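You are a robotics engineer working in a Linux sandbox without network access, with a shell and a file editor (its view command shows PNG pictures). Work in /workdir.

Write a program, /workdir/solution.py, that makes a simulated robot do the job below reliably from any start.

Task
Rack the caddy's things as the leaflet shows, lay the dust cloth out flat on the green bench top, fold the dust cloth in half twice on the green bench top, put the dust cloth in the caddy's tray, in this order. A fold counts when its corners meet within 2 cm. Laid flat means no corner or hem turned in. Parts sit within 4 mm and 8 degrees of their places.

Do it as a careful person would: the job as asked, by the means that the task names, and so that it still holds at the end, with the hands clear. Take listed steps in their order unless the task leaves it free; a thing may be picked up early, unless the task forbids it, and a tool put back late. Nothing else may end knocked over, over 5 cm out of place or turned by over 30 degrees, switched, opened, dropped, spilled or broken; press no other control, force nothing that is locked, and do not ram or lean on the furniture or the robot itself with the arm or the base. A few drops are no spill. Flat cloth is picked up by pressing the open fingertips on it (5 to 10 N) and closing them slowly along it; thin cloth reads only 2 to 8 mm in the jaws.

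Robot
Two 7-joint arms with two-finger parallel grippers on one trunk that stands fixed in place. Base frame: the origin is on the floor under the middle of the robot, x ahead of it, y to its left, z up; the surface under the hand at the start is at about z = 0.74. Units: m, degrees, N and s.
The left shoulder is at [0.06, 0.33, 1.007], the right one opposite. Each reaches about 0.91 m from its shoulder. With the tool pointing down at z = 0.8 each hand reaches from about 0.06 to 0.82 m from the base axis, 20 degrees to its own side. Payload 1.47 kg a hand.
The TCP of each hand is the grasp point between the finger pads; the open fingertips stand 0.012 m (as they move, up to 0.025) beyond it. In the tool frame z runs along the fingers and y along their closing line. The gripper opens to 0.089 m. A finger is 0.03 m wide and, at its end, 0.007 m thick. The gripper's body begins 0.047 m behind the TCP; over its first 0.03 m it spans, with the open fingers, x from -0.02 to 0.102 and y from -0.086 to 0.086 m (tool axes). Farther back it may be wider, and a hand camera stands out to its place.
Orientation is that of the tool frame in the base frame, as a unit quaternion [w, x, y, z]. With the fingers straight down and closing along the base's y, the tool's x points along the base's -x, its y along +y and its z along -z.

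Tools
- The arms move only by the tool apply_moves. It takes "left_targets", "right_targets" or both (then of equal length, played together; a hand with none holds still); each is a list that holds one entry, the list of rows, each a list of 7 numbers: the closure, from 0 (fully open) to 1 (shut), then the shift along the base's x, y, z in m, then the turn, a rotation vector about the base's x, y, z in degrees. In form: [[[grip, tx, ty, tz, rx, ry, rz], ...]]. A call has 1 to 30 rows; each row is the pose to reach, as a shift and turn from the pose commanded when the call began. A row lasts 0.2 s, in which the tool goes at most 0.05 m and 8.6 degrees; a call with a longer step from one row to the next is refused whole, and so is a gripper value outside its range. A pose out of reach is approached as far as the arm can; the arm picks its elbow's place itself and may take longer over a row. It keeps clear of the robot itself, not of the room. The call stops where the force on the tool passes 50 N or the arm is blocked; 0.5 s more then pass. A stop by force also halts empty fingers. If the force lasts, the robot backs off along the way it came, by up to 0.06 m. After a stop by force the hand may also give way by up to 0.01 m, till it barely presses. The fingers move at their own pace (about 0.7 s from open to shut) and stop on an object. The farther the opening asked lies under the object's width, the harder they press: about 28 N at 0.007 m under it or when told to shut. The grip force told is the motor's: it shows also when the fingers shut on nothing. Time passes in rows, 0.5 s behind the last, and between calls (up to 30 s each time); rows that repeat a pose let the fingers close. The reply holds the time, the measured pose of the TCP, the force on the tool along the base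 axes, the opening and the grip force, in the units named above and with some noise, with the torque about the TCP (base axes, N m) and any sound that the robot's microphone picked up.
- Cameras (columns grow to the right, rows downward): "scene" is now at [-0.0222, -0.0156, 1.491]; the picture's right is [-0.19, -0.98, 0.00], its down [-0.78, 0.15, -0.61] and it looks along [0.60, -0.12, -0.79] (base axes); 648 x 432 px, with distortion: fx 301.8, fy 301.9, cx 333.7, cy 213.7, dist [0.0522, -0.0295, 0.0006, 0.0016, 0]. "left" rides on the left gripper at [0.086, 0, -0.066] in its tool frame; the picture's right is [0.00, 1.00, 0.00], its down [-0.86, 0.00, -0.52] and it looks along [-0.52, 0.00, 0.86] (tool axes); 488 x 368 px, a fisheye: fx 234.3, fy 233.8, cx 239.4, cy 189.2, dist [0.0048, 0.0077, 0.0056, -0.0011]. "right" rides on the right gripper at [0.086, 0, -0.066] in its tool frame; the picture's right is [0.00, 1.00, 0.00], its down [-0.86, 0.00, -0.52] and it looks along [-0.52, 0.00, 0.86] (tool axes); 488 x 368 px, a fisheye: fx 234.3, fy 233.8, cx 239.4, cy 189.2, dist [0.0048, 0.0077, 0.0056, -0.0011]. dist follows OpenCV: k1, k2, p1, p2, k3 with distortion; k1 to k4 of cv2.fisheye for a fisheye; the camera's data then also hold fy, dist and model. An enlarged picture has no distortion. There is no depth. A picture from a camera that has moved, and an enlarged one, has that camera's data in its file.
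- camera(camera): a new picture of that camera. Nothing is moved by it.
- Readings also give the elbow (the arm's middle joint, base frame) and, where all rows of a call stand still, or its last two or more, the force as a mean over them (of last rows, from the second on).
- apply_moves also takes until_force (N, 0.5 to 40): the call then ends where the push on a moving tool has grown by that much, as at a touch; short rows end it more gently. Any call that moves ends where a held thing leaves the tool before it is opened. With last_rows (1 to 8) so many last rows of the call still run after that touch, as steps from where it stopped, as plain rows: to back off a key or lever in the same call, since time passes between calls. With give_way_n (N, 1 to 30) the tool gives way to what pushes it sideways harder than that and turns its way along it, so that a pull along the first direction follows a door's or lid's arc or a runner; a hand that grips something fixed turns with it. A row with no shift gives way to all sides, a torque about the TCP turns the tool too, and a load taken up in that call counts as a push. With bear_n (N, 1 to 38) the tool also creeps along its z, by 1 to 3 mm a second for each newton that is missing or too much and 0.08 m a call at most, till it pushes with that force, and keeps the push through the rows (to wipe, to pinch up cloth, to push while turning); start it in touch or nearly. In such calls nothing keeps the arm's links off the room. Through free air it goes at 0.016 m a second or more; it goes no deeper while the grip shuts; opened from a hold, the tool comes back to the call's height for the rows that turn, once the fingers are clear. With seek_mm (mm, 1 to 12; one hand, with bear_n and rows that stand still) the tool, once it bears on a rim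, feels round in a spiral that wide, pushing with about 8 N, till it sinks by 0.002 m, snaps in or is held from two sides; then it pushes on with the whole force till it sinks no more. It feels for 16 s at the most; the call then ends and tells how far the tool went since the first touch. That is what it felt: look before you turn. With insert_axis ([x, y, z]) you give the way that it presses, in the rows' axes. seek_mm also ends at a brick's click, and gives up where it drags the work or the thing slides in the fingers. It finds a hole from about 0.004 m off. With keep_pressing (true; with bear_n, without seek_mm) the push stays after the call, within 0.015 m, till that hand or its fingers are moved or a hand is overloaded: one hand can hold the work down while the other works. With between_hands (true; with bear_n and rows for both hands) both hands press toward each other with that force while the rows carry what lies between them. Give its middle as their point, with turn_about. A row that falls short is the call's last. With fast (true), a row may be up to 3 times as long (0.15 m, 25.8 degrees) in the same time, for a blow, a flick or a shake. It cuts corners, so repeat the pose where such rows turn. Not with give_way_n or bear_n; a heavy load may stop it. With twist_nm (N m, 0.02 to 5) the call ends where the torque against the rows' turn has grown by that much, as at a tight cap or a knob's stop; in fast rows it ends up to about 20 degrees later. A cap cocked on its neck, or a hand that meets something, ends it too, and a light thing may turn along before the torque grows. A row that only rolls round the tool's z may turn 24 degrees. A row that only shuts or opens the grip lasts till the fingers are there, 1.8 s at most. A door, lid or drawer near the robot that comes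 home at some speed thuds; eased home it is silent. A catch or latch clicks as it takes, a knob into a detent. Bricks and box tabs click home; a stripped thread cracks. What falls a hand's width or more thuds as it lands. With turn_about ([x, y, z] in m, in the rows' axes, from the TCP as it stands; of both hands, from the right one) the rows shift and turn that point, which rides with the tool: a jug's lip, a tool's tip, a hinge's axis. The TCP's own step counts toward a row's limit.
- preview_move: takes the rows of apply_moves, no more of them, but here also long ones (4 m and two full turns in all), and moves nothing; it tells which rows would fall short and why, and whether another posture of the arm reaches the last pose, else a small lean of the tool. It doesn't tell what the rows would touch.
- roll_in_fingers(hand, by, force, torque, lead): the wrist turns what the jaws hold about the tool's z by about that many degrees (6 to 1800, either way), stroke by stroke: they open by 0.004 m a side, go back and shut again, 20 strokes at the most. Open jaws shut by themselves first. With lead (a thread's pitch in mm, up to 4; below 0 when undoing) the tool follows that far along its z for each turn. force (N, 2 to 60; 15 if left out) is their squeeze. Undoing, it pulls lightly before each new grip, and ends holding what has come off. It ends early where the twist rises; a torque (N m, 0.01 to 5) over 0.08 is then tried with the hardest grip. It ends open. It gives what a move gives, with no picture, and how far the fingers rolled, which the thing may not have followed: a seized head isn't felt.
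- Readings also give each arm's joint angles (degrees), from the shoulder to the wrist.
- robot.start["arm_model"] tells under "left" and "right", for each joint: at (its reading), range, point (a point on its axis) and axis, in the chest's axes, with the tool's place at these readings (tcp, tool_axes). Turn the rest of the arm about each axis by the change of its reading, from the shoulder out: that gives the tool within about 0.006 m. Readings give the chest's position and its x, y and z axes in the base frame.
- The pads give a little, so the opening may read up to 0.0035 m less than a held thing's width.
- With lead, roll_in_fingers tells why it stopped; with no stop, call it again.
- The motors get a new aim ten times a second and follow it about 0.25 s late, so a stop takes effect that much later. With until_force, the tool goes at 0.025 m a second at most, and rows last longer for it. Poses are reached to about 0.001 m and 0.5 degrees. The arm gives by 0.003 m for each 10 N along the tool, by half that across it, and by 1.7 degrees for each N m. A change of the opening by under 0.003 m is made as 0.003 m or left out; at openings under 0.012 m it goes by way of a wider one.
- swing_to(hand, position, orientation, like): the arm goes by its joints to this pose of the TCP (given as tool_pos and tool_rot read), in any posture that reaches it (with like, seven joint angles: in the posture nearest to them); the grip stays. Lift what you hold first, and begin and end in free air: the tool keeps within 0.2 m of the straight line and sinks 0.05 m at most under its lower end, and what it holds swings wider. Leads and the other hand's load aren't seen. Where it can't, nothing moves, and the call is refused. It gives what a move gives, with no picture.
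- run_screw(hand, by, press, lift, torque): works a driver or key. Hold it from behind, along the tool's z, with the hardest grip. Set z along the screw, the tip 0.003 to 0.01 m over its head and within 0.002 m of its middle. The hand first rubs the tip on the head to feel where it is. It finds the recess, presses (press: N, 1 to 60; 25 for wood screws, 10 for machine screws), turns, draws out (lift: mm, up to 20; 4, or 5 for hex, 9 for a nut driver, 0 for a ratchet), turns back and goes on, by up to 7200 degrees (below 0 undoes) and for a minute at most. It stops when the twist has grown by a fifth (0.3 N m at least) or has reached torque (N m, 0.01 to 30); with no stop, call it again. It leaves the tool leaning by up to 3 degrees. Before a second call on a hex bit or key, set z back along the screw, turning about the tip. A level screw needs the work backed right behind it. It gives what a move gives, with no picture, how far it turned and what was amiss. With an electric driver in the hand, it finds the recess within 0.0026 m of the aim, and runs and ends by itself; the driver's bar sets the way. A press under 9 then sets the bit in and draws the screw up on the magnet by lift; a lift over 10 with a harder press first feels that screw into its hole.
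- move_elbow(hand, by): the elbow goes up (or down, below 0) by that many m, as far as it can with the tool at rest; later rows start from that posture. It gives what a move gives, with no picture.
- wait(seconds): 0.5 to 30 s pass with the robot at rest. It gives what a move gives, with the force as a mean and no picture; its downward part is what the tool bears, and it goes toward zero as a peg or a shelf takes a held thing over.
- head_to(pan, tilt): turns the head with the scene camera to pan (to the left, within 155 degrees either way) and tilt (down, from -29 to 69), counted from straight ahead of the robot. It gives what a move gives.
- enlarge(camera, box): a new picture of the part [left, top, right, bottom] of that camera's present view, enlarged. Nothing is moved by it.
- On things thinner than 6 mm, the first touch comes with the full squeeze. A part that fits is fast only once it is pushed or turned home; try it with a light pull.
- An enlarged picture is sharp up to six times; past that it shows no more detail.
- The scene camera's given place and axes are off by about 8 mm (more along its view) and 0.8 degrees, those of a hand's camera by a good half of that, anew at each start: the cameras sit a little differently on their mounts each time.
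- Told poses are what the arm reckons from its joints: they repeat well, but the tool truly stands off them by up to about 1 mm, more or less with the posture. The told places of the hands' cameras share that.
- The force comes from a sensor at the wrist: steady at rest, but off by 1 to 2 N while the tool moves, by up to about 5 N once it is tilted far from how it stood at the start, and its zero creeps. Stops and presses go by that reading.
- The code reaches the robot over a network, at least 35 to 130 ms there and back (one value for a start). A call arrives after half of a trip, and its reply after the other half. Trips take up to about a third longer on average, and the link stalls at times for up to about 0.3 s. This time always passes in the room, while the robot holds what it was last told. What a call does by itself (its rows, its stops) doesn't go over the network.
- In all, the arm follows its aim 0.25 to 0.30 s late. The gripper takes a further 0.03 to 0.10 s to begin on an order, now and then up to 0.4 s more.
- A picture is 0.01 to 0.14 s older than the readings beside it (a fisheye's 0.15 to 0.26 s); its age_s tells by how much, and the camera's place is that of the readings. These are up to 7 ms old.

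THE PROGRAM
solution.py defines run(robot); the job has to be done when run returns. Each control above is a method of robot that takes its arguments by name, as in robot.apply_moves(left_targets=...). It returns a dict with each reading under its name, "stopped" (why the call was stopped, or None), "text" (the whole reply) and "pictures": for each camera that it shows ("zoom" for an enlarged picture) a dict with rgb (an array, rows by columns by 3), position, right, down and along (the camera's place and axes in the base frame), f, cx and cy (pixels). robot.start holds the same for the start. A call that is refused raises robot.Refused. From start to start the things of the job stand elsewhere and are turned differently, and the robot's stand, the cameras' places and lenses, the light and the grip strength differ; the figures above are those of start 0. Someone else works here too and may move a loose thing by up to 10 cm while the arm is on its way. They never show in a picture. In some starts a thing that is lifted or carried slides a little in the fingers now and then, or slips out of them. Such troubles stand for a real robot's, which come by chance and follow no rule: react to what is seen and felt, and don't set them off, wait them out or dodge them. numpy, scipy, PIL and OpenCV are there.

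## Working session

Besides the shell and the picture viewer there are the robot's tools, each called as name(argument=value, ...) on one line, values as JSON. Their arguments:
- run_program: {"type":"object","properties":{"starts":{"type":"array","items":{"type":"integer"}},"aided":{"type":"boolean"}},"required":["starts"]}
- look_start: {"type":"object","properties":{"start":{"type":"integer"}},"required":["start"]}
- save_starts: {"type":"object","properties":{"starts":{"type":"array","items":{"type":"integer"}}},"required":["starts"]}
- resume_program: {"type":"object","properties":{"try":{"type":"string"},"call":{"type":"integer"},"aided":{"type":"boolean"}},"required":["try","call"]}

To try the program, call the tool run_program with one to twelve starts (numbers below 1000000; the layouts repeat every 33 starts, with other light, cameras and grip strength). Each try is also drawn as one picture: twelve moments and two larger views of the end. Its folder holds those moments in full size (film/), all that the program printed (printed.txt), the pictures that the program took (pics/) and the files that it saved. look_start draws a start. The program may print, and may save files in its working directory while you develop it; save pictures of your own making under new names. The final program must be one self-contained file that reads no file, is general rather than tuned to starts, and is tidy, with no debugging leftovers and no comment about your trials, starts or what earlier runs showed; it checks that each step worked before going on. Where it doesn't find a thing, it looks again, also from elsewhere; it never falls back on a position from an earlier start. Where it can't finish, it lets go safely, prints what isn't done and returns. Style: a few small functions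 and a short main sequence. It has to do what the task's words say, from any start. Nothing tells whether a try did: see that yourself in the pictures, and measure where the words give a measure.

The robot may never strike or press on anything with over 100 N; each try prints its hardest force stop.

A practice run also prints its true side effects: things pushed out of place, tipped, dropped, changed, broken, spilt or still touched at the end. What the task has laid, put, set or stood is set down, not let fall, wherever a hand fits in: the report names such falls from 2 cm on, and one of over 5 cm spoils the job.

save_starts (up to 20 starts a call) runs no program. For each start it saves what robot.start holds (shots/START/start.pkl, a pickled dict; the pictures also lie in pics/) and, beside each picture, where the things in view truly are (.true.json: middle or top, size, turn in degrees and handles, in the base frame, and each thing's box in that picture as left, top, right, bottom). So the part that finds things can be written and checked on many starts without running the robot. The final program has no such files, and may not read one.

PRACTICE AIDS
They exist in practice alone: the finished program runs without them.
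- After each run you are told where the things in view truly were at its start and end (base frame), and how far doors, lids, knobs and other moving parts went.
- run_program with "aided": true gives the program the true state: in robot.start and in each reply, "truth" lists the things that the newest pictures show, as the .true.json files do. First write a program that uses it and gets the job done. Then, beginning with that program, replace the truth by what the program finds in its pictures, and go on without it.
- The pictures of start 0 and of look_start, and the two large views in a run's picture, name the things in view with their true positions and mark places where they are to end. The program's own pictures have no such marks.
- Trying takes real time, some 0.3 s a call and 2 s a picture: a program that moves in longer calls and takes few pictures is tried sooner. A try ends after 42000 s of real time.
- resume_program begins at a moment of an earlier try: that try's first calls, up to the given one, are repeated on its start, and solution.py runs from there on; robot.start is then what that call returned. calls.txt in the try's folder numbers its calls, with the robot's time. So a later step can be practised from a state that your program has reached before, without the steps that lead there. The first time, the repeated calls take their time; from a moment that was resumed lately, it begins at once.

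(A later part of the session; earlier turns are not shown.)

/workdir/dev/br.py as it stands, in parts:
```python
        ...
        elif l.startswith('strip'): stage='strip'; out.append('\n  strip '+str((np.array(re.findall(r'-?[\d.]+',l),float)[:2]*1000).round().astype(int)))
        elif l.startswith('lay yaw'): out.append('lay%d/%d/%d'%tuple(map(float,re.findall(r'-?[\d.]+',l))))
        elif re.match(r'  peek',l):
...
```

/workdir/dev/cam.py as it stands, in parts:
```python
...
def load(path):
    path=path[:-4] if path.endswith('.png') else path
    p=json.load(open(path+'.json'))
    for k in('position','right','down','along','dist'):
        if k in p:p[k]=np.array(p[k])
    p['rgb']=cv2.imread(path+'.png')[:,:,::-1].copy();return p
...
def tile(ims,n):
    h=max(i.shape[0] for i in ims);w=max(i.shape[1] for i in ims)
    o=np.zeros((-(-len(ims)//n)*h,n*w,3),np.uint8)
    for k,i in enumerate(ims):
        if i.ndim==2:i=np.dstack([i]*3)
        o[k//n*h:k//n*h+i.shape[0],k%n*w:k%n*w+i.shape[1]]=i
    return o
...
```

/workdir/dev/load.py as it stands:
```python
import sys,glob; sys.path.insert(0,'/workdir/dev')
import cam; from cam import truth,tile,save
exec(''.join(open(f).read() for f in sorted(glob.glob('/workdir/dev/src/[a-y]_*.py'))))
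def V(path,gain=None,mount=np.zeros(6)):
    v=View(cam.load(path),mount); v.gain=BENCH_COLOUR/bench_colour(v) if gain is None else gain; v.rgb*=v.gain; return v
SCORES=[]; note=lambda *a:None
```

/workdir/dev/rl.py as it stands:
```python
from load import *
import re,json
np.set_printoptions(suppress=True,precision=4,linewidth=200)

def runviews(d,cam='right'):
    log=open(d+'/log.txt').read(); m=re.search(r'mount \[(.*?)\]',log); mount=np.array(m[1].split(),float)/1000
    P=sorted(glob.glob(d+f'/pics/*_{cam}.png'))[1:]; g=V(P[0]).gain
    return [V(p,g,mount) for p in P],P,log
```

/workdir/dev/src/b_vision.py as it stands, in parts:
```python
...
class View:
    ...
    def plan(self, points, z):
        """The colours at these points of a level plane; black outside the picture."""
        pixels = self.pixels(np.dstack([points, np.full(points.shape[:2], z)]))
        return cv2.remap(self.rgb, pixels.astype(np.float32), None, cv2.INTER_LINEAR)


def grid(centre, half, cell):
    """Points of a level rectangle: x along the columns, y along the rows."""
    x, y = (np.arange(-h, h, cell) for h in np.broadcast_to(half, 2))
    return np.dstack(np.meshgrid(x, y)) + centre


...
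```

```bash
cd /workdir; cat dev/plans.py | head -30; cat dev/pk.py; ls runs/023_start11/pics | tail -40 | tr '\n' ' '
```

```text
"""plans.py RUN starts(comma) idx(comma) ncols scale: plan views of look_down pictures"""
from rl import *
import sys
from cam import tile
ims=[]; run=sys.argv[1]
for s in sys.argv[2].split(','):
    d=f'/workdir/runs/{run}_start{s}'; log=open(d+'/log.txt').read()
    mount=np.array(re.search(r'mount \[(.*?)\]',log)[1].split(),float)/1000
    g=V(sorted(glob.glob(d+'/pics/*_right.png'))[1]).gain
    Z=[(z,json.load(open(z[:-4]+'.json'))) for z in sorted(glob.glob(d+'/pics/*_zoom.png'))]
    Z=[(z,j) for z,j in Z if j['position'][2]<1.3]
    for i in map(int,sys.argv[3].split(',')):
        if i>=len(Z): ims.append(np.zeros_like(ims[-1])); continue
        z,j=Z[i]; v=V(z,g,mount); c=np.array(j['position'][:2])+np.array(j['along'][:2])/-j['along'][2]*(j['position'][2]-.74)*.6
        try: c=Outline(v,c,.745).centre
        except Exception: pass
        r=float(sys.argv[6]) if len(sys.argv)>6 else .22
        P=grid(c,r,.001/float(sys.argv[5])); im=v.plan(P,.745).clip(0,255).astype(np.uint8)[...,::-1].transpose(1,0,2)[::-1,::-1].copy()
        cv2.putText(im,f"{s}:{z.split('/')[-1][:3]}",(3,14),0,0.45,(0,255,255),1); ims.append(im)
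cv2.imwrite('/tmp/a.png',tile(ims,int(sys.argv[4])))
"""pk.py RUN starts idx ncols scale: scene zooms only"""
import sys,glob,json
from cam import *
ims=[]
for s in sys.argv[2].split(','):
    fs=[f for f in sorted(glob.glob(f'/workdir/runs/{sys.argv[1]}_start{s}/pics/*zoom.png')) if json.load(open(f[:-4]+'.json'))['position'][2]>1.3]
    for i in map(int,sys.argv[3].split(',')):
        try: f=fs[i]
        except IndexError: ims.append(np.zeros_like(ims[-1])); continue
        im=cv2.imread(f); k=float(sys.argv[5])*640/im.shape[1]
        im=cv2.resize(im,None,fx=k,fy=k,interpolation=cv2.INTER_AREA); cv2.putText(im,s+':'+f.split('/')[-1][:3],(3,14),0,0.45,(0,255,255),1); ims.append(im)
cv2.imwrite('/tmp/a.png',tile(ims,int(sys.argv[4])))
243_scene.json 243_scene.png 244_zoom.json 244_zoom.png 249_left.json 249_left.png 251_zoom.json 251_zoom.png 253_zoom.json 253_zoom.png 264_zoom.json 264_zoom.png 266_right.json 266_right.png 275_zoom.json 275_zoom.png 283_zoom.json 283_zoom.png 289_right.json 289_right.png 291_zoom.json 291_zoom.png 293_zoom.json 293_zoom.png 295_zoom.json 295_zoom.png 300_zoom.json 300_zoom.png 303_right.json 303_right.png 305_right.json 305_right.png 307_right.json 307_right.png 316_right.json 316_right.png 319_right.json 319_right.png 321_zoom.json 321_zoom.png 
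```

```bash
cd /workdir; cat > dev/st2.py <<'E'
import sys,glob,re,json,numpy as np
for d in sorted(glob.glob(f'/workdir/runs/{sys.argv[1]}_start*')):
    L=open(d+'/log.txt').read().split('\n')
    i=[k for k,l in enumerate(L) if l.startswith('strip')]
    if not i: continue
    Cs=[np.array(json.loads(m[1])) for l in L[i[0]:] if (m:=re.search(r'true (\[\[.*?\]\])',l))][:5]
    print(d.split('start')[1].rjust(3),L[0][8:],*['%d,%d'%tuple((C[1]-Cs[0][1])[:2]) for C in Cs[1:]],end=' | ')
E
dev/py st2.py 023; echo; dev/py st2.py 021; dev/py pk.py 023 11,14,7,59 1,2,3,4 4 0.5
```

```text
 11 0 0,0 1,1 0,7 0,7 |  13 0 -1,-1 -2,-3 0,4 -1,3 |  14 0 -3,-10 -3,-10 -3,-8 -2,-8 |  23 0 0,0 0,-1 2,5 -2,5 |  28 0 0,0 -1,-2 -1,1 -1,1 |  38 1 -1,-1 0,0 0,3 -4,3 |  44 1 0,0 0,-1 0,4 -5,4 |  47 1 -8,-10 -8,-10 -8,-9 -8,-9 |  50 1 0,0 0,-2 0,2 -2,4 |  52 1 0,-1 0,-1 0,3 -3,3 |  59 1 0,0 0,-2 5,13 5,13 |   7 0 -1,-1 -1,-10 -1,-8 -1,-8 | 
  0 0 INSET 0.065 0,0 0,-3 0,-2 -1,-2 |  14 0 INSET 0.065 |  25 0 INSET 0.065 -1,-1 -2,-3 -2,-3 -2,-3 |  28 0 INSET 0.065 0,0 0,-2 0,-2 -4,-2 |  36 1 INSET 0.08 0,-1 1,1 2,1 1,1 |  38 1 INSET 0.08 -3,0 -3,0 -6,2 -10,3 |  44 1 INSET 0.08 -1,-2 -1,-2 -2,-3 -8,-5 |  51 1 INSET 0.08 0,0 -1,-1 -3,-4 -7,-4 |  52 1 INSET 0.08 0,0 -3,-3 -5,-1 -7,1 |  59 1 INSET 0.08 -3,-1 -5,-4 -7,3 -12,2 |   7 0 INSET 0.065 0,-2 -2,-8 -1,-7 -2,-7 |   9 0 INSET 0.065 0,0 1,2 0,3 0,3 | 
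```

View /tmp/a.png

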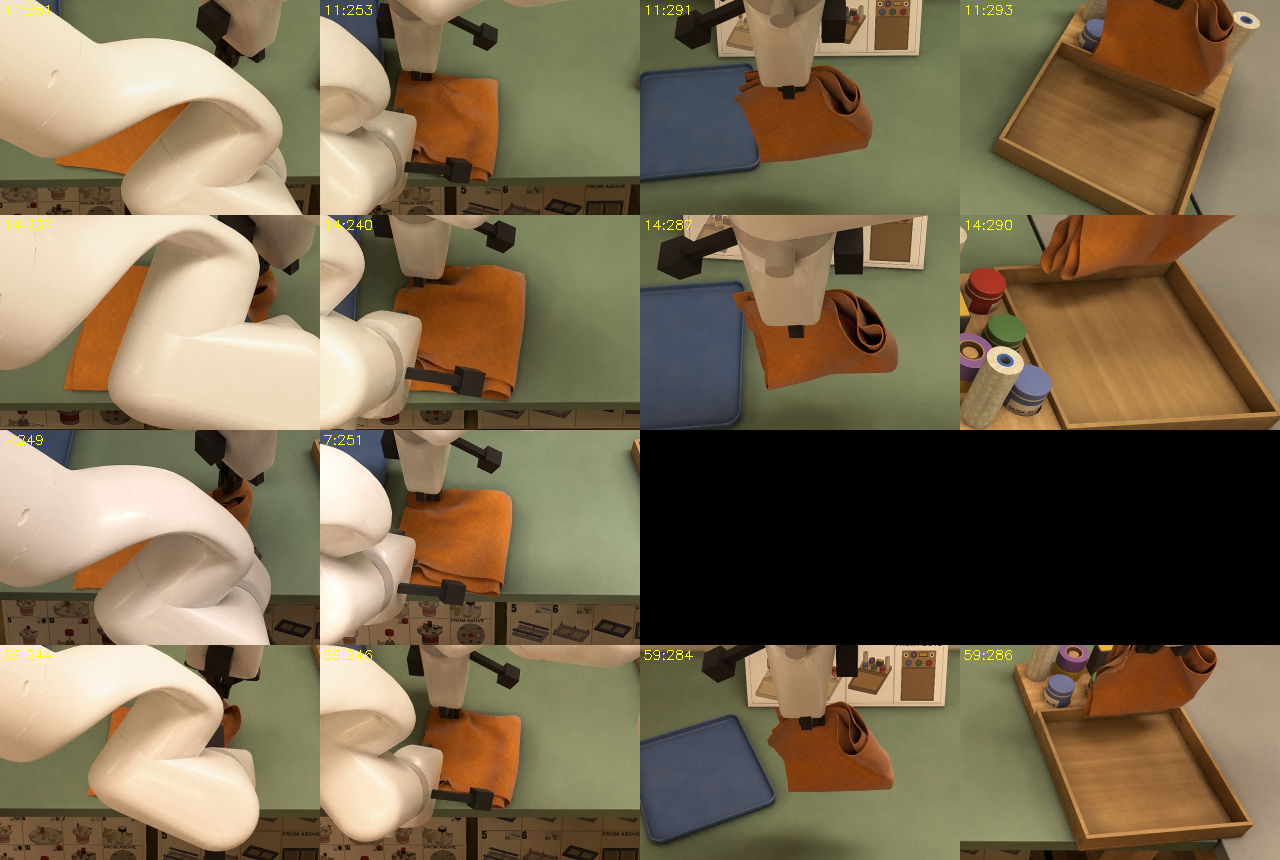

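```bash
cd /workdir; dev/py plans.py 023 11,13,14,23,28,38,44,47,50,52,59 -2 4 1.0 0.15
```

```text
(no output)
```

View /tmp/a.png

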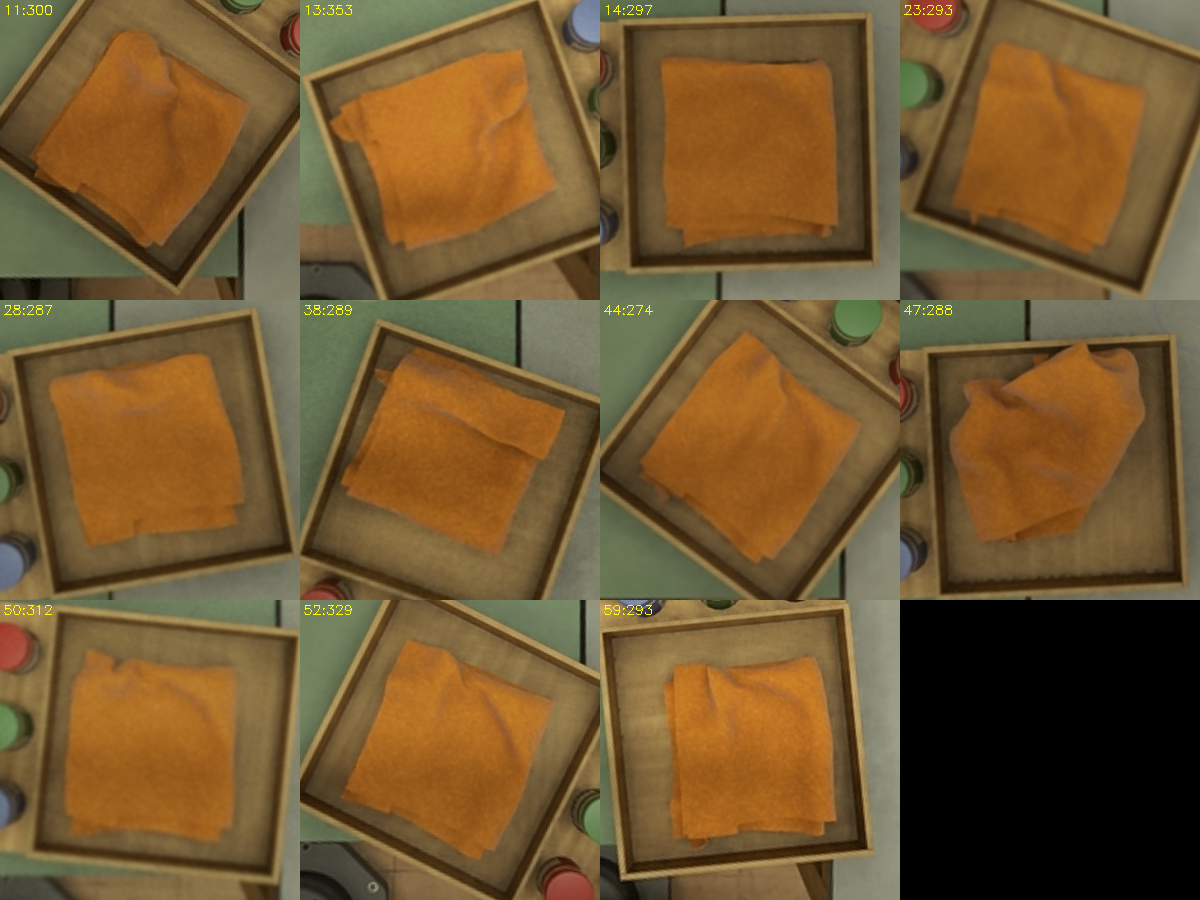

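```bash
cd /workdir; cat > dev/st3.py <<'E'
import sys,glob,re,json,numpy as np
for d in sorted(glob.glob(f'/workdir/runs/{sys.argv[1]}_start*')):
    L=open(d+'/log.txt').read().split('\n')
    if 'PUSHED' not in L: continue
    i=L.index('PUSHED'); x0=float([l for l in L if l.startswith('zone')][0].split()[-1])
    out=[d.split('start')[1].rjust(3)]; f=lambda v:'%d,%d,%d'%tuple(np.round(v))
    for l in L[i-3:]:
        m=re.match(r'(hem|laid) t=\S+ r:(\[.*?\]) (\[.*?\]).*? w(\S+) g(\S+)',l)
        if m: H=(np.array(json.loads(m[2]))-[x0,0,.74])*1000; out+=[m[1],'w%.1f'%(float(m[4])*1000)]+([m[3].replace('.0','').replace(' ','')] if m[1]=='laid' else [])
        m=re.search(r'true (\[\[.*?\]\])',l)
        if m and not l.startswith('HOME'):
            C=np.array(json.loads(m[1])); out+=['%d'%max(np.linalg.norm(a-b) for a in C for b in C)]
            if 'hem true' in l: out+=['('+' '.join(f(c-H) for c in C)+')']
    print(*out)
E
dev/py st3.py 023; dev/py pk.py 023 13,23,44,47 3,5 4 0.5
```

```text
 11 24 hem w6.0 26 (-22,70,-1 -25,58,2 -24,48,13 -19,53,12) 35 35 laid w5.5 [54,22,-15] 49 18
 13 25 hem w4.8 22 (-33,75,0 -33,65,3 -20,66,13 -17,67,14) 43 83 laid w4.3 [20,9,-25] 58 39
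 14 36 hem w5.2 26 (-25,54,21 -20,46,28 -14,67,18 -8,64,12) 28 28 laid w4.4 [93,26,1] 30 35
 23 24 hem w4.9 34 (-37,76,1 -35,67,5 -27,66,17 -20,62,28) 60 56 laid w4.9 [72,25,-8] 79 34
 28 23 hem w4.9 16 (-9,69,-5 -15,60,-2 -16,55,1 -5,60,4) 20 19 laid w3.6 [101,26,6] 24 14
 38 25 hem w4.8 21 (-35,87,-4 -35,76,-1 -36,70,6 -31,72,11) 69 39 laid w4.4 [-21,-9,-25] 44 46
 44 21 hem w5.7 18 (-22,72,-3 -22,64,2 -16,62,11 -14,67,12) 40 50 laid w4.7 [53,21,-15] 54 47
 47 13 hem w4.8 13 (-5,73,-4 -5,60,-2 -12,67,2 -9,69,3) 212 187 laid w2.0 [94,26,2] 188 192
 50 20 hem w6.9 17 (-27,77,0 -29,66,5 -28,62,8 -26,67,8) 42 46 laid w4.8 [85,26,-2] 43 22
 52 22 hem w5.6 19 (-29,66,-3 -31,56,1 -28,50,5 -20,59,13) 52 63 laid w5.6 [62,23,-12] 55 13
 59 27 hem w7.9 29 (-20,67,-3 -20,58,3 -20,42,13 -16,46,12) 45 45 laid w5.6 [96,26,2] 50 22
```

View /tmp/a.png

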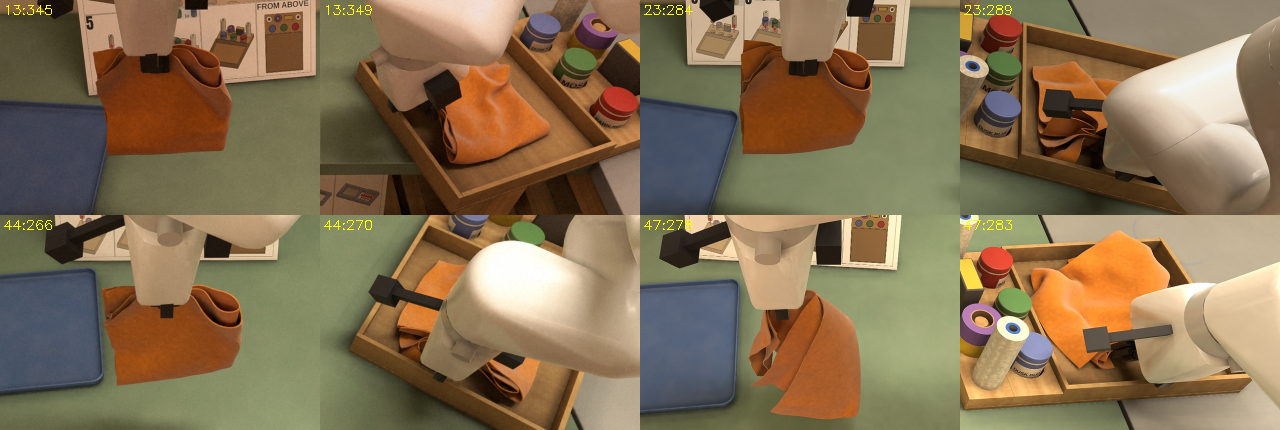

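```bash
cd /workdir; ls dev/*.py | xargs -n1 basename | tr '\n' ' '; grep -l -i "spine" dev/*.py
```

```text
br.py brief.py bundle.py cam.py cl0.py cl1.py cl2.py cl3.py cl4.py debug.py f_cloth_019.py f_cloth_020.py f_cloth_021.py fake.py kcheck.py kin.py l.py lib0.py load.py m_14.py m_all.py m_cloth.py m_rack.py maps.py multi.py pc.py pk.py plans.py rl.py sheet.py show.py st.py st2.py st3.py t1.py t2.py t3.py 
```

```bash
cd /workdir
head -qn1 runs/020_start*/log.txt | tr '\n' ';'; ls -d runs/020*| tr '\n' ' '; dev/py brief.py 020 2>&1 | cut -c1-330 | tail -30; cat dev/m_cloth.py
```

```text
VARIANT 0 INSET 0.08;VARIANT 0 INSET 0.08;VARIANT 0 INSET 0.08;VARIANT 1 INSET 0.08;VARIANT 2 INSET 0.08;VARIANT 2 INSET 0.08;VARIANT 0 INSET 0.05;VARIANT 1 INSET 0.05;VARIANT 1 INSET 0.05;VARIANT 0 INSET 0.05;VARIANT 2 INSET 0.05;VARIANT 2 INSET 0.05;runs/020_start104 runs/020_start112 runs/020_start127 runs/020_start138 runs/020_start172 runs/020_start185 runs/020_start21 runs/020_start43 runs/020_start52 runs/020_start6 runs/020_start68 runs/020_start81 SHORT right grip_hem [.345 .089 .742 90 50 0 0 ] .006 1 [17.8,48.2,60.6,128.4,-105.5,82.5,53.7]
hem -31,170,5|-33,160,9|-32,180|-32,174,13 top .774 open .26 spr 20
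SHORT right lift_packet [.468 .09 .947 90 20 -.084 0 ] .007 1 [-12.9,45.9,86.7,102.1,-66.1,77.7,-2.6]
peek 61,142,204|72,137,214|63,155,209|80,164,219 top .979 open .1 spr 29
peek 77,64,16|80,56,24|85,80,19|85,72,26 top .79 open .25 spr 25
seen [165 172] yaw -6.3 area .247 dent 175 73,67|73,61|81,82|77,74,7 top .764 open .28 spr 22 CARRIED
===== 185 VARIANT 2 INSET 0.08
zone .348 -.05 .351
taut .142 t=70.1
seen [250 330] yaw .4 area .718 dent 90 253,113|-10,97,-80|-19,-228,-78|253,-227 top .745 open .81 spr 436
seen [334 331] yaw .0 area .965 dent 12 347,119|4,109|4,-225|346,-220 top .746 open 1.0 spr 486 FLAT
peek 11,141|8,131|-33,-200,-9|-27,-199,-8 top .767 open .5 spr 344
FOLD1 -.032,-.2|.009,.136|.132,-.22|.173,.116
SHORT left grip_hem [.344 -.173 .742 90 50 0 0 ] .005 1 [43.9,44.2,38.2,110.9,-93.8,70.6,-129.9]
hem 11,141|8,131|-32,-198,30|-25,-196,22 top .77 open .5 spr 342
SHORT left fold_again [.366 -.035 .86 172.966 43.897 -4.86 0 ] .005 1 [15.8,-1.6,44.4,143.3,-79.0,33.8,-59.2]
SHORT right fold_again [.484 -.049 .86 -6.077 0 0 0 ] .008 2 [31.1,12.9,3.0,115.3,-.5,53.1,39.7]
peek 9,135|7,125|11,-31,160|19,-33,153 top .9 open .29 spr 168
SHORT left fold_again [.386 .103 .756 256.022 36.875 -9.179 0 ] .004 1 [6.3,4.1,30.4,153.9,-133.1,20.7,61.3]
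SHORT right fold_again [.501 .092 .756 -96.077 0 0 0 ] .004 1 [51.5,41.1,-9.7,89.9,7.2,50.6,136.1]
peek 14,136|11,126|17,121,41|24,127,37 top .781 open .25 spr 15
SHORT right free_crease [.532 .093 .818 -96.409 -.558 -1.268 .024] .007 1 [49.3,40.6,-10.7,80.2,6.7,60.6,134.7]
seen [173 154] yaw -1.8 area .238 dent 186 9,137|7,127|-14,116,5|-6,122,7 top .769 open .27 spr 31 FOLD2
seen [172 154] yaw 1.9 area .234 dent 186 -15,131|-17,120|-39,110|-31,116,6 top .767 open .27 spr 32 PUSHED
SHORT right grip_hem [.344 .039 .742 90 50 0 0 ] .006 1 [37.8,25.6,33.7,137.0,-96.7,59.2,61.0]
hem -14,131|-16,120|-38,110,5|-30,117,10 top .773 open .27 spr 32
SHORT right lift_packet [.467 .041 .947 89.821 20 .088 0 ] .006 1 [15.6,6.0,33.0,115.4,-23.2,48.8,-28.2]
peek 55,67,177|66,75,185|38,56,157|59,95,202 top .967 open .1 spr 44
peek 93,39|93,32,8|107,39|92,50,29 top .777 open .25 spr 19
seen [165 170] yaw -5.6 area .237 dent 175 93,40|93,34|107,39|93,55,14 top .774 open .27 spr 21 CARRIED
VARIANT=START//33%3; INSET=(0.05,0.08)[START//99%2]
def run(robot):
    rig=begin(robot); note('VARIANT',VARIANT,'INSET',INSET)
    try:
        rig.park('left'); rig.call('head_to',pan=0,tilt=50); X0[0]=rig.true('green bench top')[0]['top'][0]-0.32
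        survey=survey_caddy(rig,calibrate(rig,find_caddy(rig)))
        scene=rig.view('scene'); heap=Outline(scene,(0.62,0.25),0.76); top=placed(CADDY_CORNERS,survey.frame)[:,1].max()
        y=min(heap.rim[:,1].min()-0.215,np.clip(top+0.2,-0.05,0)); need=top-(y-0.2)
        if need>0.012: survey=slide_caddy(rig,survey,survey.frame[:2]-[0,need])
        edge=bench_edge(look_down(rig,np.array([bench_edge(scene,0)+0.15,y])),y); zone=Zone(edge,y); note('zone',edge,y,'true',X0[0])
        heap=Outline(look_down(rig,heap.centre,bearing('right',heap.centre)),heap.centre,0.75)
        note('heap',heap.corner(NEAR,1)-[X0[0],0],heap.corner(NEAR,-1)-[X0[0],0],heap.yaw); _corners(rig,'heap')
        holds=corner_holds(heap,0.7465)
        for h in('right','left'): rig.swing(h,in_reach(h,holds[h].but(z=0.9)))
        outline=spread_cloth(rig,zone,holds); note('FLAT')
        fold_once(rig,zone,outline)
        if VARIANT==2:
            free_crease(rig,['left']); rig.move({'left':in_reach('left',rig.pose('left').moved((0,0.08),0.08))}); rig.peek((edge+0.1,y),0.2)
            C=np.array(rig.true('dust cloth')[0]['own_corners']); C=C[np.argsort(C[:,1])]; C[:,0]=np.where(C[:,0]<edge,edge-np.hypot(C[:,0]-edge,C[:,2]-.741),C[:,0])
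            hem=[C[:2,:2].mean(0),C[2:,:2].mean(0)]; crease=[h+0.165*unit(heading(hem[1]-hem[0])-90) for h in hem]
        else:
            free_crease(rig,SIDE); strip=see_cloth(rig,zone,0.742)
            hem,crease=([strip.corner(end,side) for side in(-1,1)] for end in(NEAR,FAR))
        note('FOLD1',(np.array([*hem,*crease])-[X0[0],0]).round(3).tolist())
        fold_again(rig,zone,hem,crease); packet=see_cloth(rig,zone,0.746); note('FOLD2')
        push_to_edge(rig,zone,packet); packet=see_cloth(rig,zone,0.746); note('PUSHED')
        lift_packet(rig,zone,packet); lay_packet(rig,np.array([zone.edge+0.17,zone.y]),0,BENCH_Z); see_cloth(rig,zone,0.746); note('CARRIED')
    except Failed as e: print('FAILED',e); rig.log('fail',SIDE); rig.view('scene'); rig.view('right')
```

```bash
cd /workdir; for s in 6 21 43 52 68 81; do echo $s $(dev/py brief.py 020 2>&1 | awk "/===== $s /{f=1;next} /=====/{f=0} f" | grep -E "PUSHED|CARRIED|FAILED" | sed 's/.*dent [0-9]* //' | cut -c1-110); done; dev/py plans.py 020 6,21,43,52,68,81 -1 6 0.8 0.13
```

```text
6 FAILED the cloth is not in the fingers fail t=168.6
21 8,138|-3,128|-29,130,-6|-22,132 top .768 open .27 spr 38 PUSHED 170,0|99,-33|74,29|80,36 top .798 open .25 spr 100 CARRIED
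43 -7,138,-47|-19,132,-47|-31,148,-20|-34,141,-15 top .778 open .23 spr 27 PUSHED 224,36|291,-38|92,39|67,30,8 top .819 open .23 spr 234 CARRIED
52 -7,162|-10,155|10,168|9,165,5 top .771 open .27 spr 24 PUSHED 70,19|70,15,6|86,38|87,35,7 top .791 open .2 spr 28 CARRIED
68 -24,-25,-7|-25,-35,-6|-28,-21,-4|-27,-26 top .762 open .27 spr 14 PUSHED 61,-123|64,-127|66,-110|68,-115,6 top .767 open .25 spr 17 CARRIED
81 -12,57|-18,45|-21,61|-12,57,5 top .767 open .28 spr 16 PUSHED 87,-60|85,-71|82,-51|88,-57,5 top .775 open .24 spr 20 CARRIED
```

View /tmp/a.png

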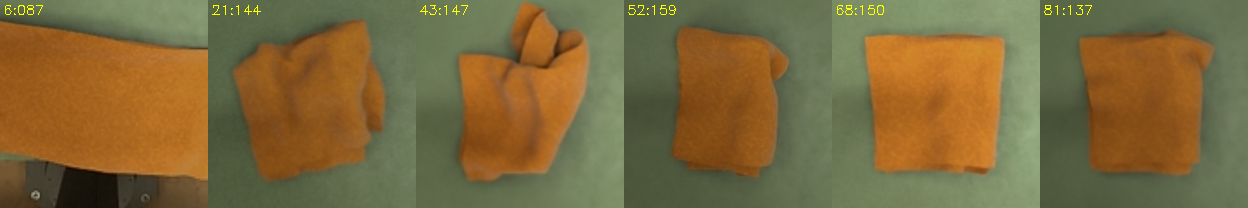

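```bash
cd /workdir; cat > dev/zi.py <<'E'
"""zi.py RUN start: index of look_down zooms vs log 'seen' lines"""
import sys,glob,json
for s in sys.argv[2].split(','):
    Z=[z for z in sorted(glob.glob(f'/workdir/runs/{sys.argv[1]}_start{s}/pics/*_zoom.png')) if json.load(open(z[:-4]+'.json'))['position'][2]<1.3]; print(s,len(Z))
E
dev/py zi.py 023 7,14,28,11; dev/py plans.py 023 7,14,28,11 5,6,7,8 8 0.6 0.13; grep -A1 -h "^seen" runs/023_start7/log.txt | tail -11 | cut -c1-170
```

```text
7 9
14 11
28 10
11 10
seen t 435.9 c [79. 60.] size [163. 163.] yaw -5.3 area 0.23 dent 177
   true [[1, 142, 1], [1, 135, 3], [12, 148, 3], [28, 150, 4]] top 0.772 open 0.26 spread 31
--
seen t 453.8 c [50. 55.] size [158. 151.] yaw -8.2 area 0.222 dent 189
   true [[-22, 145, -5], [-22, 139, 0], [-11, 151, 3], [5, 152, 4]] top 0.772 open 0.26 spread 30
--
seen t 467.2 c [52. 58.] size [161. 157.] yaw -7.9 area 0.225 dent 183
   true [[-22, 145, -5], [-22, 139, 0], [-11, 151, 3], [5, 152, 4]] top 0.772 open 0.26 spread 30
--
seen t 482.6 c [50. 60.] size [161. 163.] yaw -8.0 area 0.223 dent 179
   true [[-24, 147, -6], [-25, 140, -1], [-13, 153, 3], [3, 153, 5]] top 0.786 open 0.25 spread 31
```

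View /tmp/a.png

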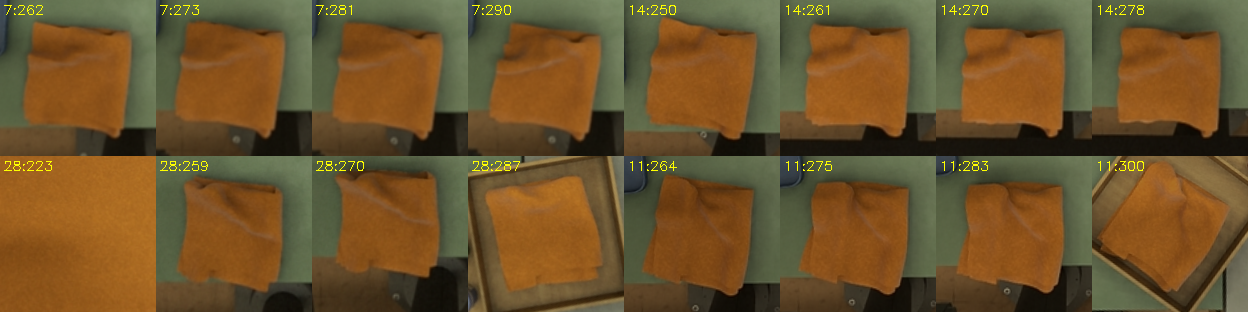

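```bash
cd /workdir; grep -n "VARIANT" dev/f_cloth_020.py | cut -c1-220; for s in 104 138 172 21 6 112 43 52; do echo $s $(head -1 runs/020_start$s/log.txt|cut -c9) $(dev/py brief.py 020 2>&1 | awk "/===== $s /{f=1;next} /=====/{f=0} f" | grep -E "^peek|^hem|FOLD2|FAILED" | head -5 | sed 's/.*dent [0-9]* //; s/ top .*spr/ s/' | cut -c1-110); done
```

```text
209:    if VARIANT == 1:
214:    still = unit(way + 90) if VARIANT == 1 else -unit(way)
224:    if VARIANT != 2:
233:             "right": Pose(*mirrored(far.xy, crease), BENCH_Z + 0.016, far.yaw - 180 * (VARIANT != 1), width=0)}
246:    if VARIANT == 1:
104 0 hem 12,148|10,139|-31,-194,-7|-32,-190,-9 s 345 peek 17,143|13,133|-30,-202,-19|-32,-191,-25 s 348 peek 17,144|13,133|-23,-196,-16|-27,-187,-22 s 342 FAILED the cloth is not in the fingers fail t=167.3
138 1 FAILED swing_to was refused: it found no way there; nothing moved fail t=143.0
172 2 peek 13,176|10,167|-32,-169,-7|-31,-163,-11 s 348 hem 12,176|10,167|-29,-168,28|-28,-161,26 s 346 peek 11,173|9,164|14,2,159|13,1,154 s 172 peek 11,173|9,164|25,165,40|26,163,40 s 18 5,174|3,164|3,172|8,172,9 s 10 FOLD2
21 0 hem 17,140|8,131|-30,-200,30|-23,-193,23 s 343 peek 20,139|10,131|2,-33,157|6,-34,148 s 174 peek 19,139|9,129|9,128,44|15,127,37 s 15 20,139|9,129|-18,130,-2|-10,132 s 39 FOLD2 hem 5,139|-4,129|-31,130,13|-24,137,12 s 37
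6 0 hem 16,142|13,133|-29,-198,-2|-27,-196,-9 s 343 peek 19,134|14,123|-29,-210,-5|-31,-198,-16 s 347 peek 20,138|15,126|-20,-208|-28,-197,-7 s 348 FAILED the cloth is not in the fingers fail t=168.6
112 0 hem 17,141|8,132|-25,-202,29|-22,-194,24 s 346 peek 29,137|20,129|17,-31,163|17,-33,156 s 170 peek 25,135|16,126|22,135,41|25,133,38 s 13 21,136|13,127|4,145|12,141 s 20 FOLD2 hem -2,143|-11,134|-13,163|-11,152,9 s 29
43 1 hem 11,139|5,131|-29,-199,27|-24,-197,21 s 340 peek 17,145|11,138|3,-36,154|9,-37,150 s 182 peek 17,145|11,138|19,127,39|23,127,36 s 19 14,147|8,139|29,153|31,146,6 s 25 FOLD2 hem -10,141,-42|-20,133,-41|-19,136,-21|-42,131,19 s 34
52 1 hem 15,139|13,131,5|-17,-198,26|-17,-196,24 s 339 peek 20,142|18,135,6|19,-32,157|21,-34,158 s 176 peek 21,143,5|19,136,6|29,131,39|30,135,39 s 14 18,144|16,136|33,151|35,150,7 s 24 FOLD2 hem -6,160|-4,153,15|12,170|10,166,11 s 23
```

```bash
cd /workdir; cat > dev/l.py <<'E'
from rl import *
from cam import tile
ims=[]
for s in '7,44,28,23,38,59,50,52'.split(','):
    d=f'/workdir/runs/023_start{s}'; log=open(d+'/log.txt').read()
    mount=np.array(re.search(r'mount \[(.*?)\]',log)[1].split(),float)/1000
    g=V(sorted(glob.glob(d+'/pics/*_right.png'))[1]).gain
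    z=[z for z in sorted(glob.glob(d+'/pics/*_zoom.png')) if json.load(open(z[:-4]+'.json'))['position'][2]<1.3][0]
    v=V(z,g,mount); zl=[l for l in log.split('\n') if l.startswith('zone')][0].split(); y=float(zl[2]); x0=float(zl[-1])
    P=grid((x0,y),(.025,.2),.0005); im=v.plan(P,.74)
    prof=np.median(im,axis=0); print(s,round((float(zl[1])-x0)*1000),v.position.round(2),' '.join('%d/%d/%d'%tuple(prof[k]) for k in range(22,62,4)))
    im=im.clip(0,255).astype(np.uint8)[...,::-1].transpose(1,0,2)[::-1,::-1].copy(); im[50,::6]=255
    cv2.putText(im,s,(3,14),0,0.45,(0,255,255),1); ims.append(im)
cv2.imwrite('/tmp/a.png',tile(ims,2))
E
dev/py l.py
```

```text
7 -7 [ 0.51 -0.03  1.15] 97/74/44 95/73/45 93/75/46 93/83/53 97/101/74 100/113/81 101/115/82 101/115/81 100/114/80 100/114/80
44 -5 [ 0.51 -0.12  1.15] 98/72/45 95/72/44 94/74/45 96/85/54 99/108/81 105/117/85 103/115/82 103/115/81 103/115/81 102/115/81
28 -4 [ 0.57 -0.04  1.15] 106/83/53 107/84/54 107/86/55 105/89/57 100/91/61 96/97/69 93/103/74 91/103/72 91/103/72 91/104/73
23 -1 [ 0.61 -0.16  1.15] 126/98/63 125/100/65 122/101/67 115/102/68 105/101/72 105/114/83 108/120/87 108/120/87 108/121/87 109/122/88
38 1 [ 0.52 -0.05  1.15] 93/71/41 93/72/42 92/71/42 90/70/41 87/72/42 91/86/56 98/107/81 95/107/77 93/105/74 93/106/75
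59 4 [ 0.57 -0.07  1.15] 116/89/56 115/88/56 118/91/58 119/93/59 115/93/58 109/93/60 104/102/74 105/117/87 97/110/78 96/110/78
50 4 [ 0.67 -0.    1.15] 125/98/61 125/99/61 125/99/62 125/100/62 122/100/63 118/100/64 110/100/69 101/106/76 101/114/81 102/116/81
52 3 [ 0.61 -0.05  1.15] 123/95/61 126/98/62 125/97/62 122/95/61 121/99/64 115/102/67 100/109/81 102/113/83 99/111/79 100/111/80
```

View /tmp/a.png

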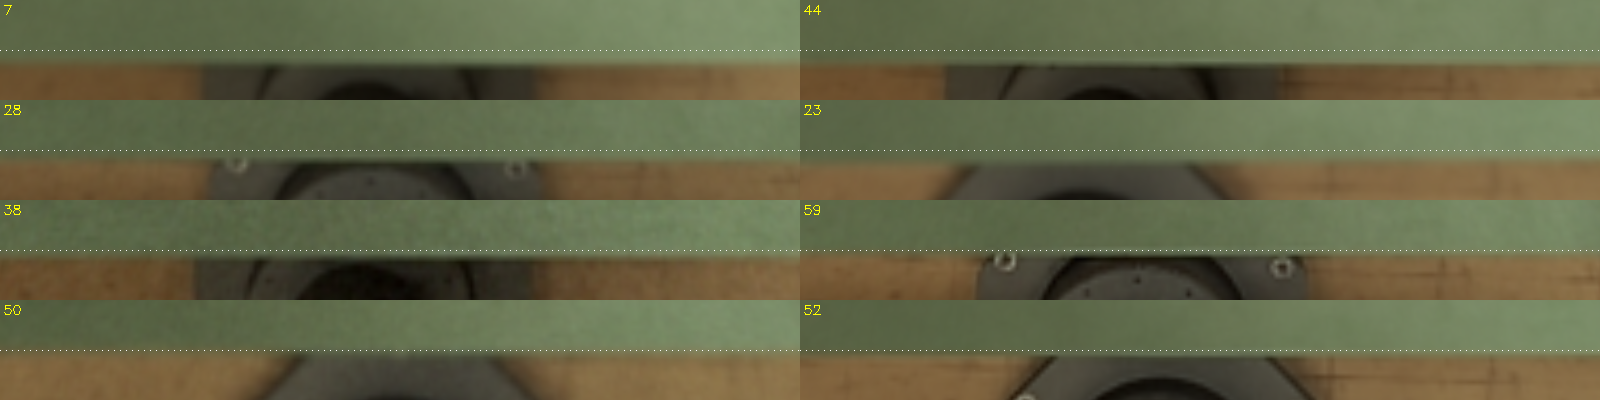

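```bash
cd /workdir; sed -n 218,252p dev/f_cloth_020.py | cut -c1-200; dev/py br.py 021 | grep -A1 strip | grep -v "^--" | cut -c1-100 | paste - - | tr -s ' '; dev/py plans.py 021 0,9,25,28,36,51 -4 6 0.8 0.13; cp /tmp/a.png /tmp/b.png;  dev/py plans.py 020 68,81,172,185,127,112 -3 6 0.8 0.13; python3 -c "
import cv2,numpy as np; cv2.imwrite('/tmp/a.png',np.vstack([cv2.imread('/tmp/b.png'),cv2.imread('/tmp/a.png')]))"
```

```text
def fold_again(rig, zone, hem, crease):
    """Folds the strip's right end onto its left; hem and crease are its corners, from right to left."""
    along = (hem[1] - hem[0]) / distance(*hem)
    way = heading(along) - 90
    grip_hem(rig, "left", zone, hem[0][1] + 0.027)
    if VARIANT != 2:
        pinch_crease(rig, crease[0], way)
    near, far = rig.pose("left"), rig.pose("right")

    def mirrored(xy, ends):
        offset = xy - ends[0]
        return ends[1] + offset - 2 * (offset @ along) * along

    goals = {"left": Pose(*mirrored(near.xy, hem) + 0.006 * unit(way), BENCH_Z + 0.016, 270 + 2 * way, *38 * unit(2 * way), 0),
             "right": Pose(*mirrored(far.xy, crease), BENCH_Z + 0.016, far.yaw - 180 * (VARIANT != 1), width=0)}

    def between(start, goal, share, z, turn):
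        pose = Pose(*np.add(start, share * np.subtract(goal, start)))
        return pose.but(z=BENCH_Z + z, yaw=start.yaw + turn * (goal.yaw - start.yaw))

    arch = ((0.02, 0.025, 0.08), (0.1, 0.06, 0.3), (0.25, 0.1, 0.45), (0.5, 0.12, 0.5), (0.75, 0.1, 0.58), (0.9, 0.06, 0.75), (0.97, 0.03, 0.95), (1, 0.016, 1))
    for part in (arch[:4], arch[4:]):
        rig.move({"left": [between(near, goals["left"], *key) for key in part],
                  "right": [in_reach("right", between(far.but(lean_x=0, lean_y=0), goals["right"], *key)) for key in part]}, step=0.02, roll=True)
        rig.log('arch', SIDE); note('joints', rig.readings['left_joint angles'], rig.readings['right_joint angles'])
        rig.peek((zone.edge + 0.08, zone.y + 0.05), 0.15)
    check_cloth_held(rig, ["left"])
    if VARIANT == 1:
        rig.grip("right", 0.03)
        pose = rig.pose("right")
        rig.move({"right": [pose.moved(0.04 * along, 0.006), in_reach("right", pose.moved(0.04 * along, 0.06))]}, step=0.012)
    else:
        free_crease(rig, ["right"])
    free_hem(rig, "left", -unit(way))
 strip [ -10 -126] [9,37 1,6 | -28,-296 5,-1] 	 F[8,35: 0,7 -2,-4 9,6]=15 170x159 P[-16,30: 0,7 -2,-4 8,6]=14 171x159 lay-5/-16/0 I[-76,-83: -3,-3
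 strip [ -8 -40] [9,121 8,9 | -30,-213 0,8] !stopped in row 10 (left hand): the arm was blocked (ar	== 25(25) 0 INSET 0.065 take8 ins9 ~ nudged nudged lay d78 d11 
 strip [-6 18] [16,183 3,11 | -29,-148 3,3] 	 F[14,180: 3,12 4,-3 10,-1]=16 166x155 P[-18,170: 2,12 4,-2 10,0]=16 167x155 lay-8/0/-90 I[87,-74: 
 strip [-12 -23] [9,141 2,8 | -29,-191 3,0] 	 F[5,139: 2,8 -2,-7 10,1]=17 169x153 P[-23,133: 2,8 -3,-7 9,3]=17 169x155 lay11/-16/90 I[-58,69,z39
 strip [-17 -17] [1,131 1,20 | -18,-206 -6,17] 	 F[-1,124: 1,21 29,35 25,20]=45 163x165 P[-1,124: 1,21 29,35 24,16]=45 163x169 !FAILED the cloth is
 strip [-11 -57] [9,104 2,12 | -28,-228 0,5] 	 F[9,107: 1,11 -3,-1 5,1]=13 171x149 P[-15,99: 0,11 -3,-1 5,2]=13 170x148 lay-14/-21/90 I[-79,73: -
 strip [-8 18] [12,180 0,10 | -29,-152 0,3] 	 F[13,181: -1,10 -13,0 -4,3]=16 178x150 P[2,179: 0,11 -12,1 -4,5]=16 177x152 lay-112/-6/-90 I[59,-8
 strip [ -8 -32] [13,129 24,8,z14 | -28,-205 2,11] 	 F[3,132: 20,10 -6,-3 2,-6]=29 170x151 P[-16,125: 19,11 -6,-3 1,-5]=29 166x151 lay-110/-10/-90 I[72
 strip [-13 -97] [4,57 11,28 | -16,-278 -25,27,z-22] 	 F[-4,52: 10,29 25,20 33,-18,z40]=67 167x152 P[-26,39: 7,30 22,24 32,-11,z40]=63 165x152 lay-36/-17
 strip [ -8 -22] [9,139 1,11 | -28,-193 2,4] 	 F[2,135: 0,12 4,3 13,9]=16 169x155 P[-13,132: 0,11 3,3 13,9]=16 166x155 lay3/-3/-90 I[81,-73: 4,-5
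 strip [ -6 -32] [18,129 21,7,z17 | -27,-205 4,9] 	 F[11,130: 36,2 -14,0 -9,-6]=50 173x155 P[-8,126: 36,3 -14,0 -9,-6]=50 169x155 lay-27/-11/-90 I[46,
 strip [ -6 -51] [15,109 18,4,z14 | -26,-223 8,4] 	 F[3,111: 12,-1 5,-5,z13 18,-1,z16]=24 167x159 P[-15,106: 22,7 6,-5 18,0]=23 164x160 lay5/-9/0 I[-1
```

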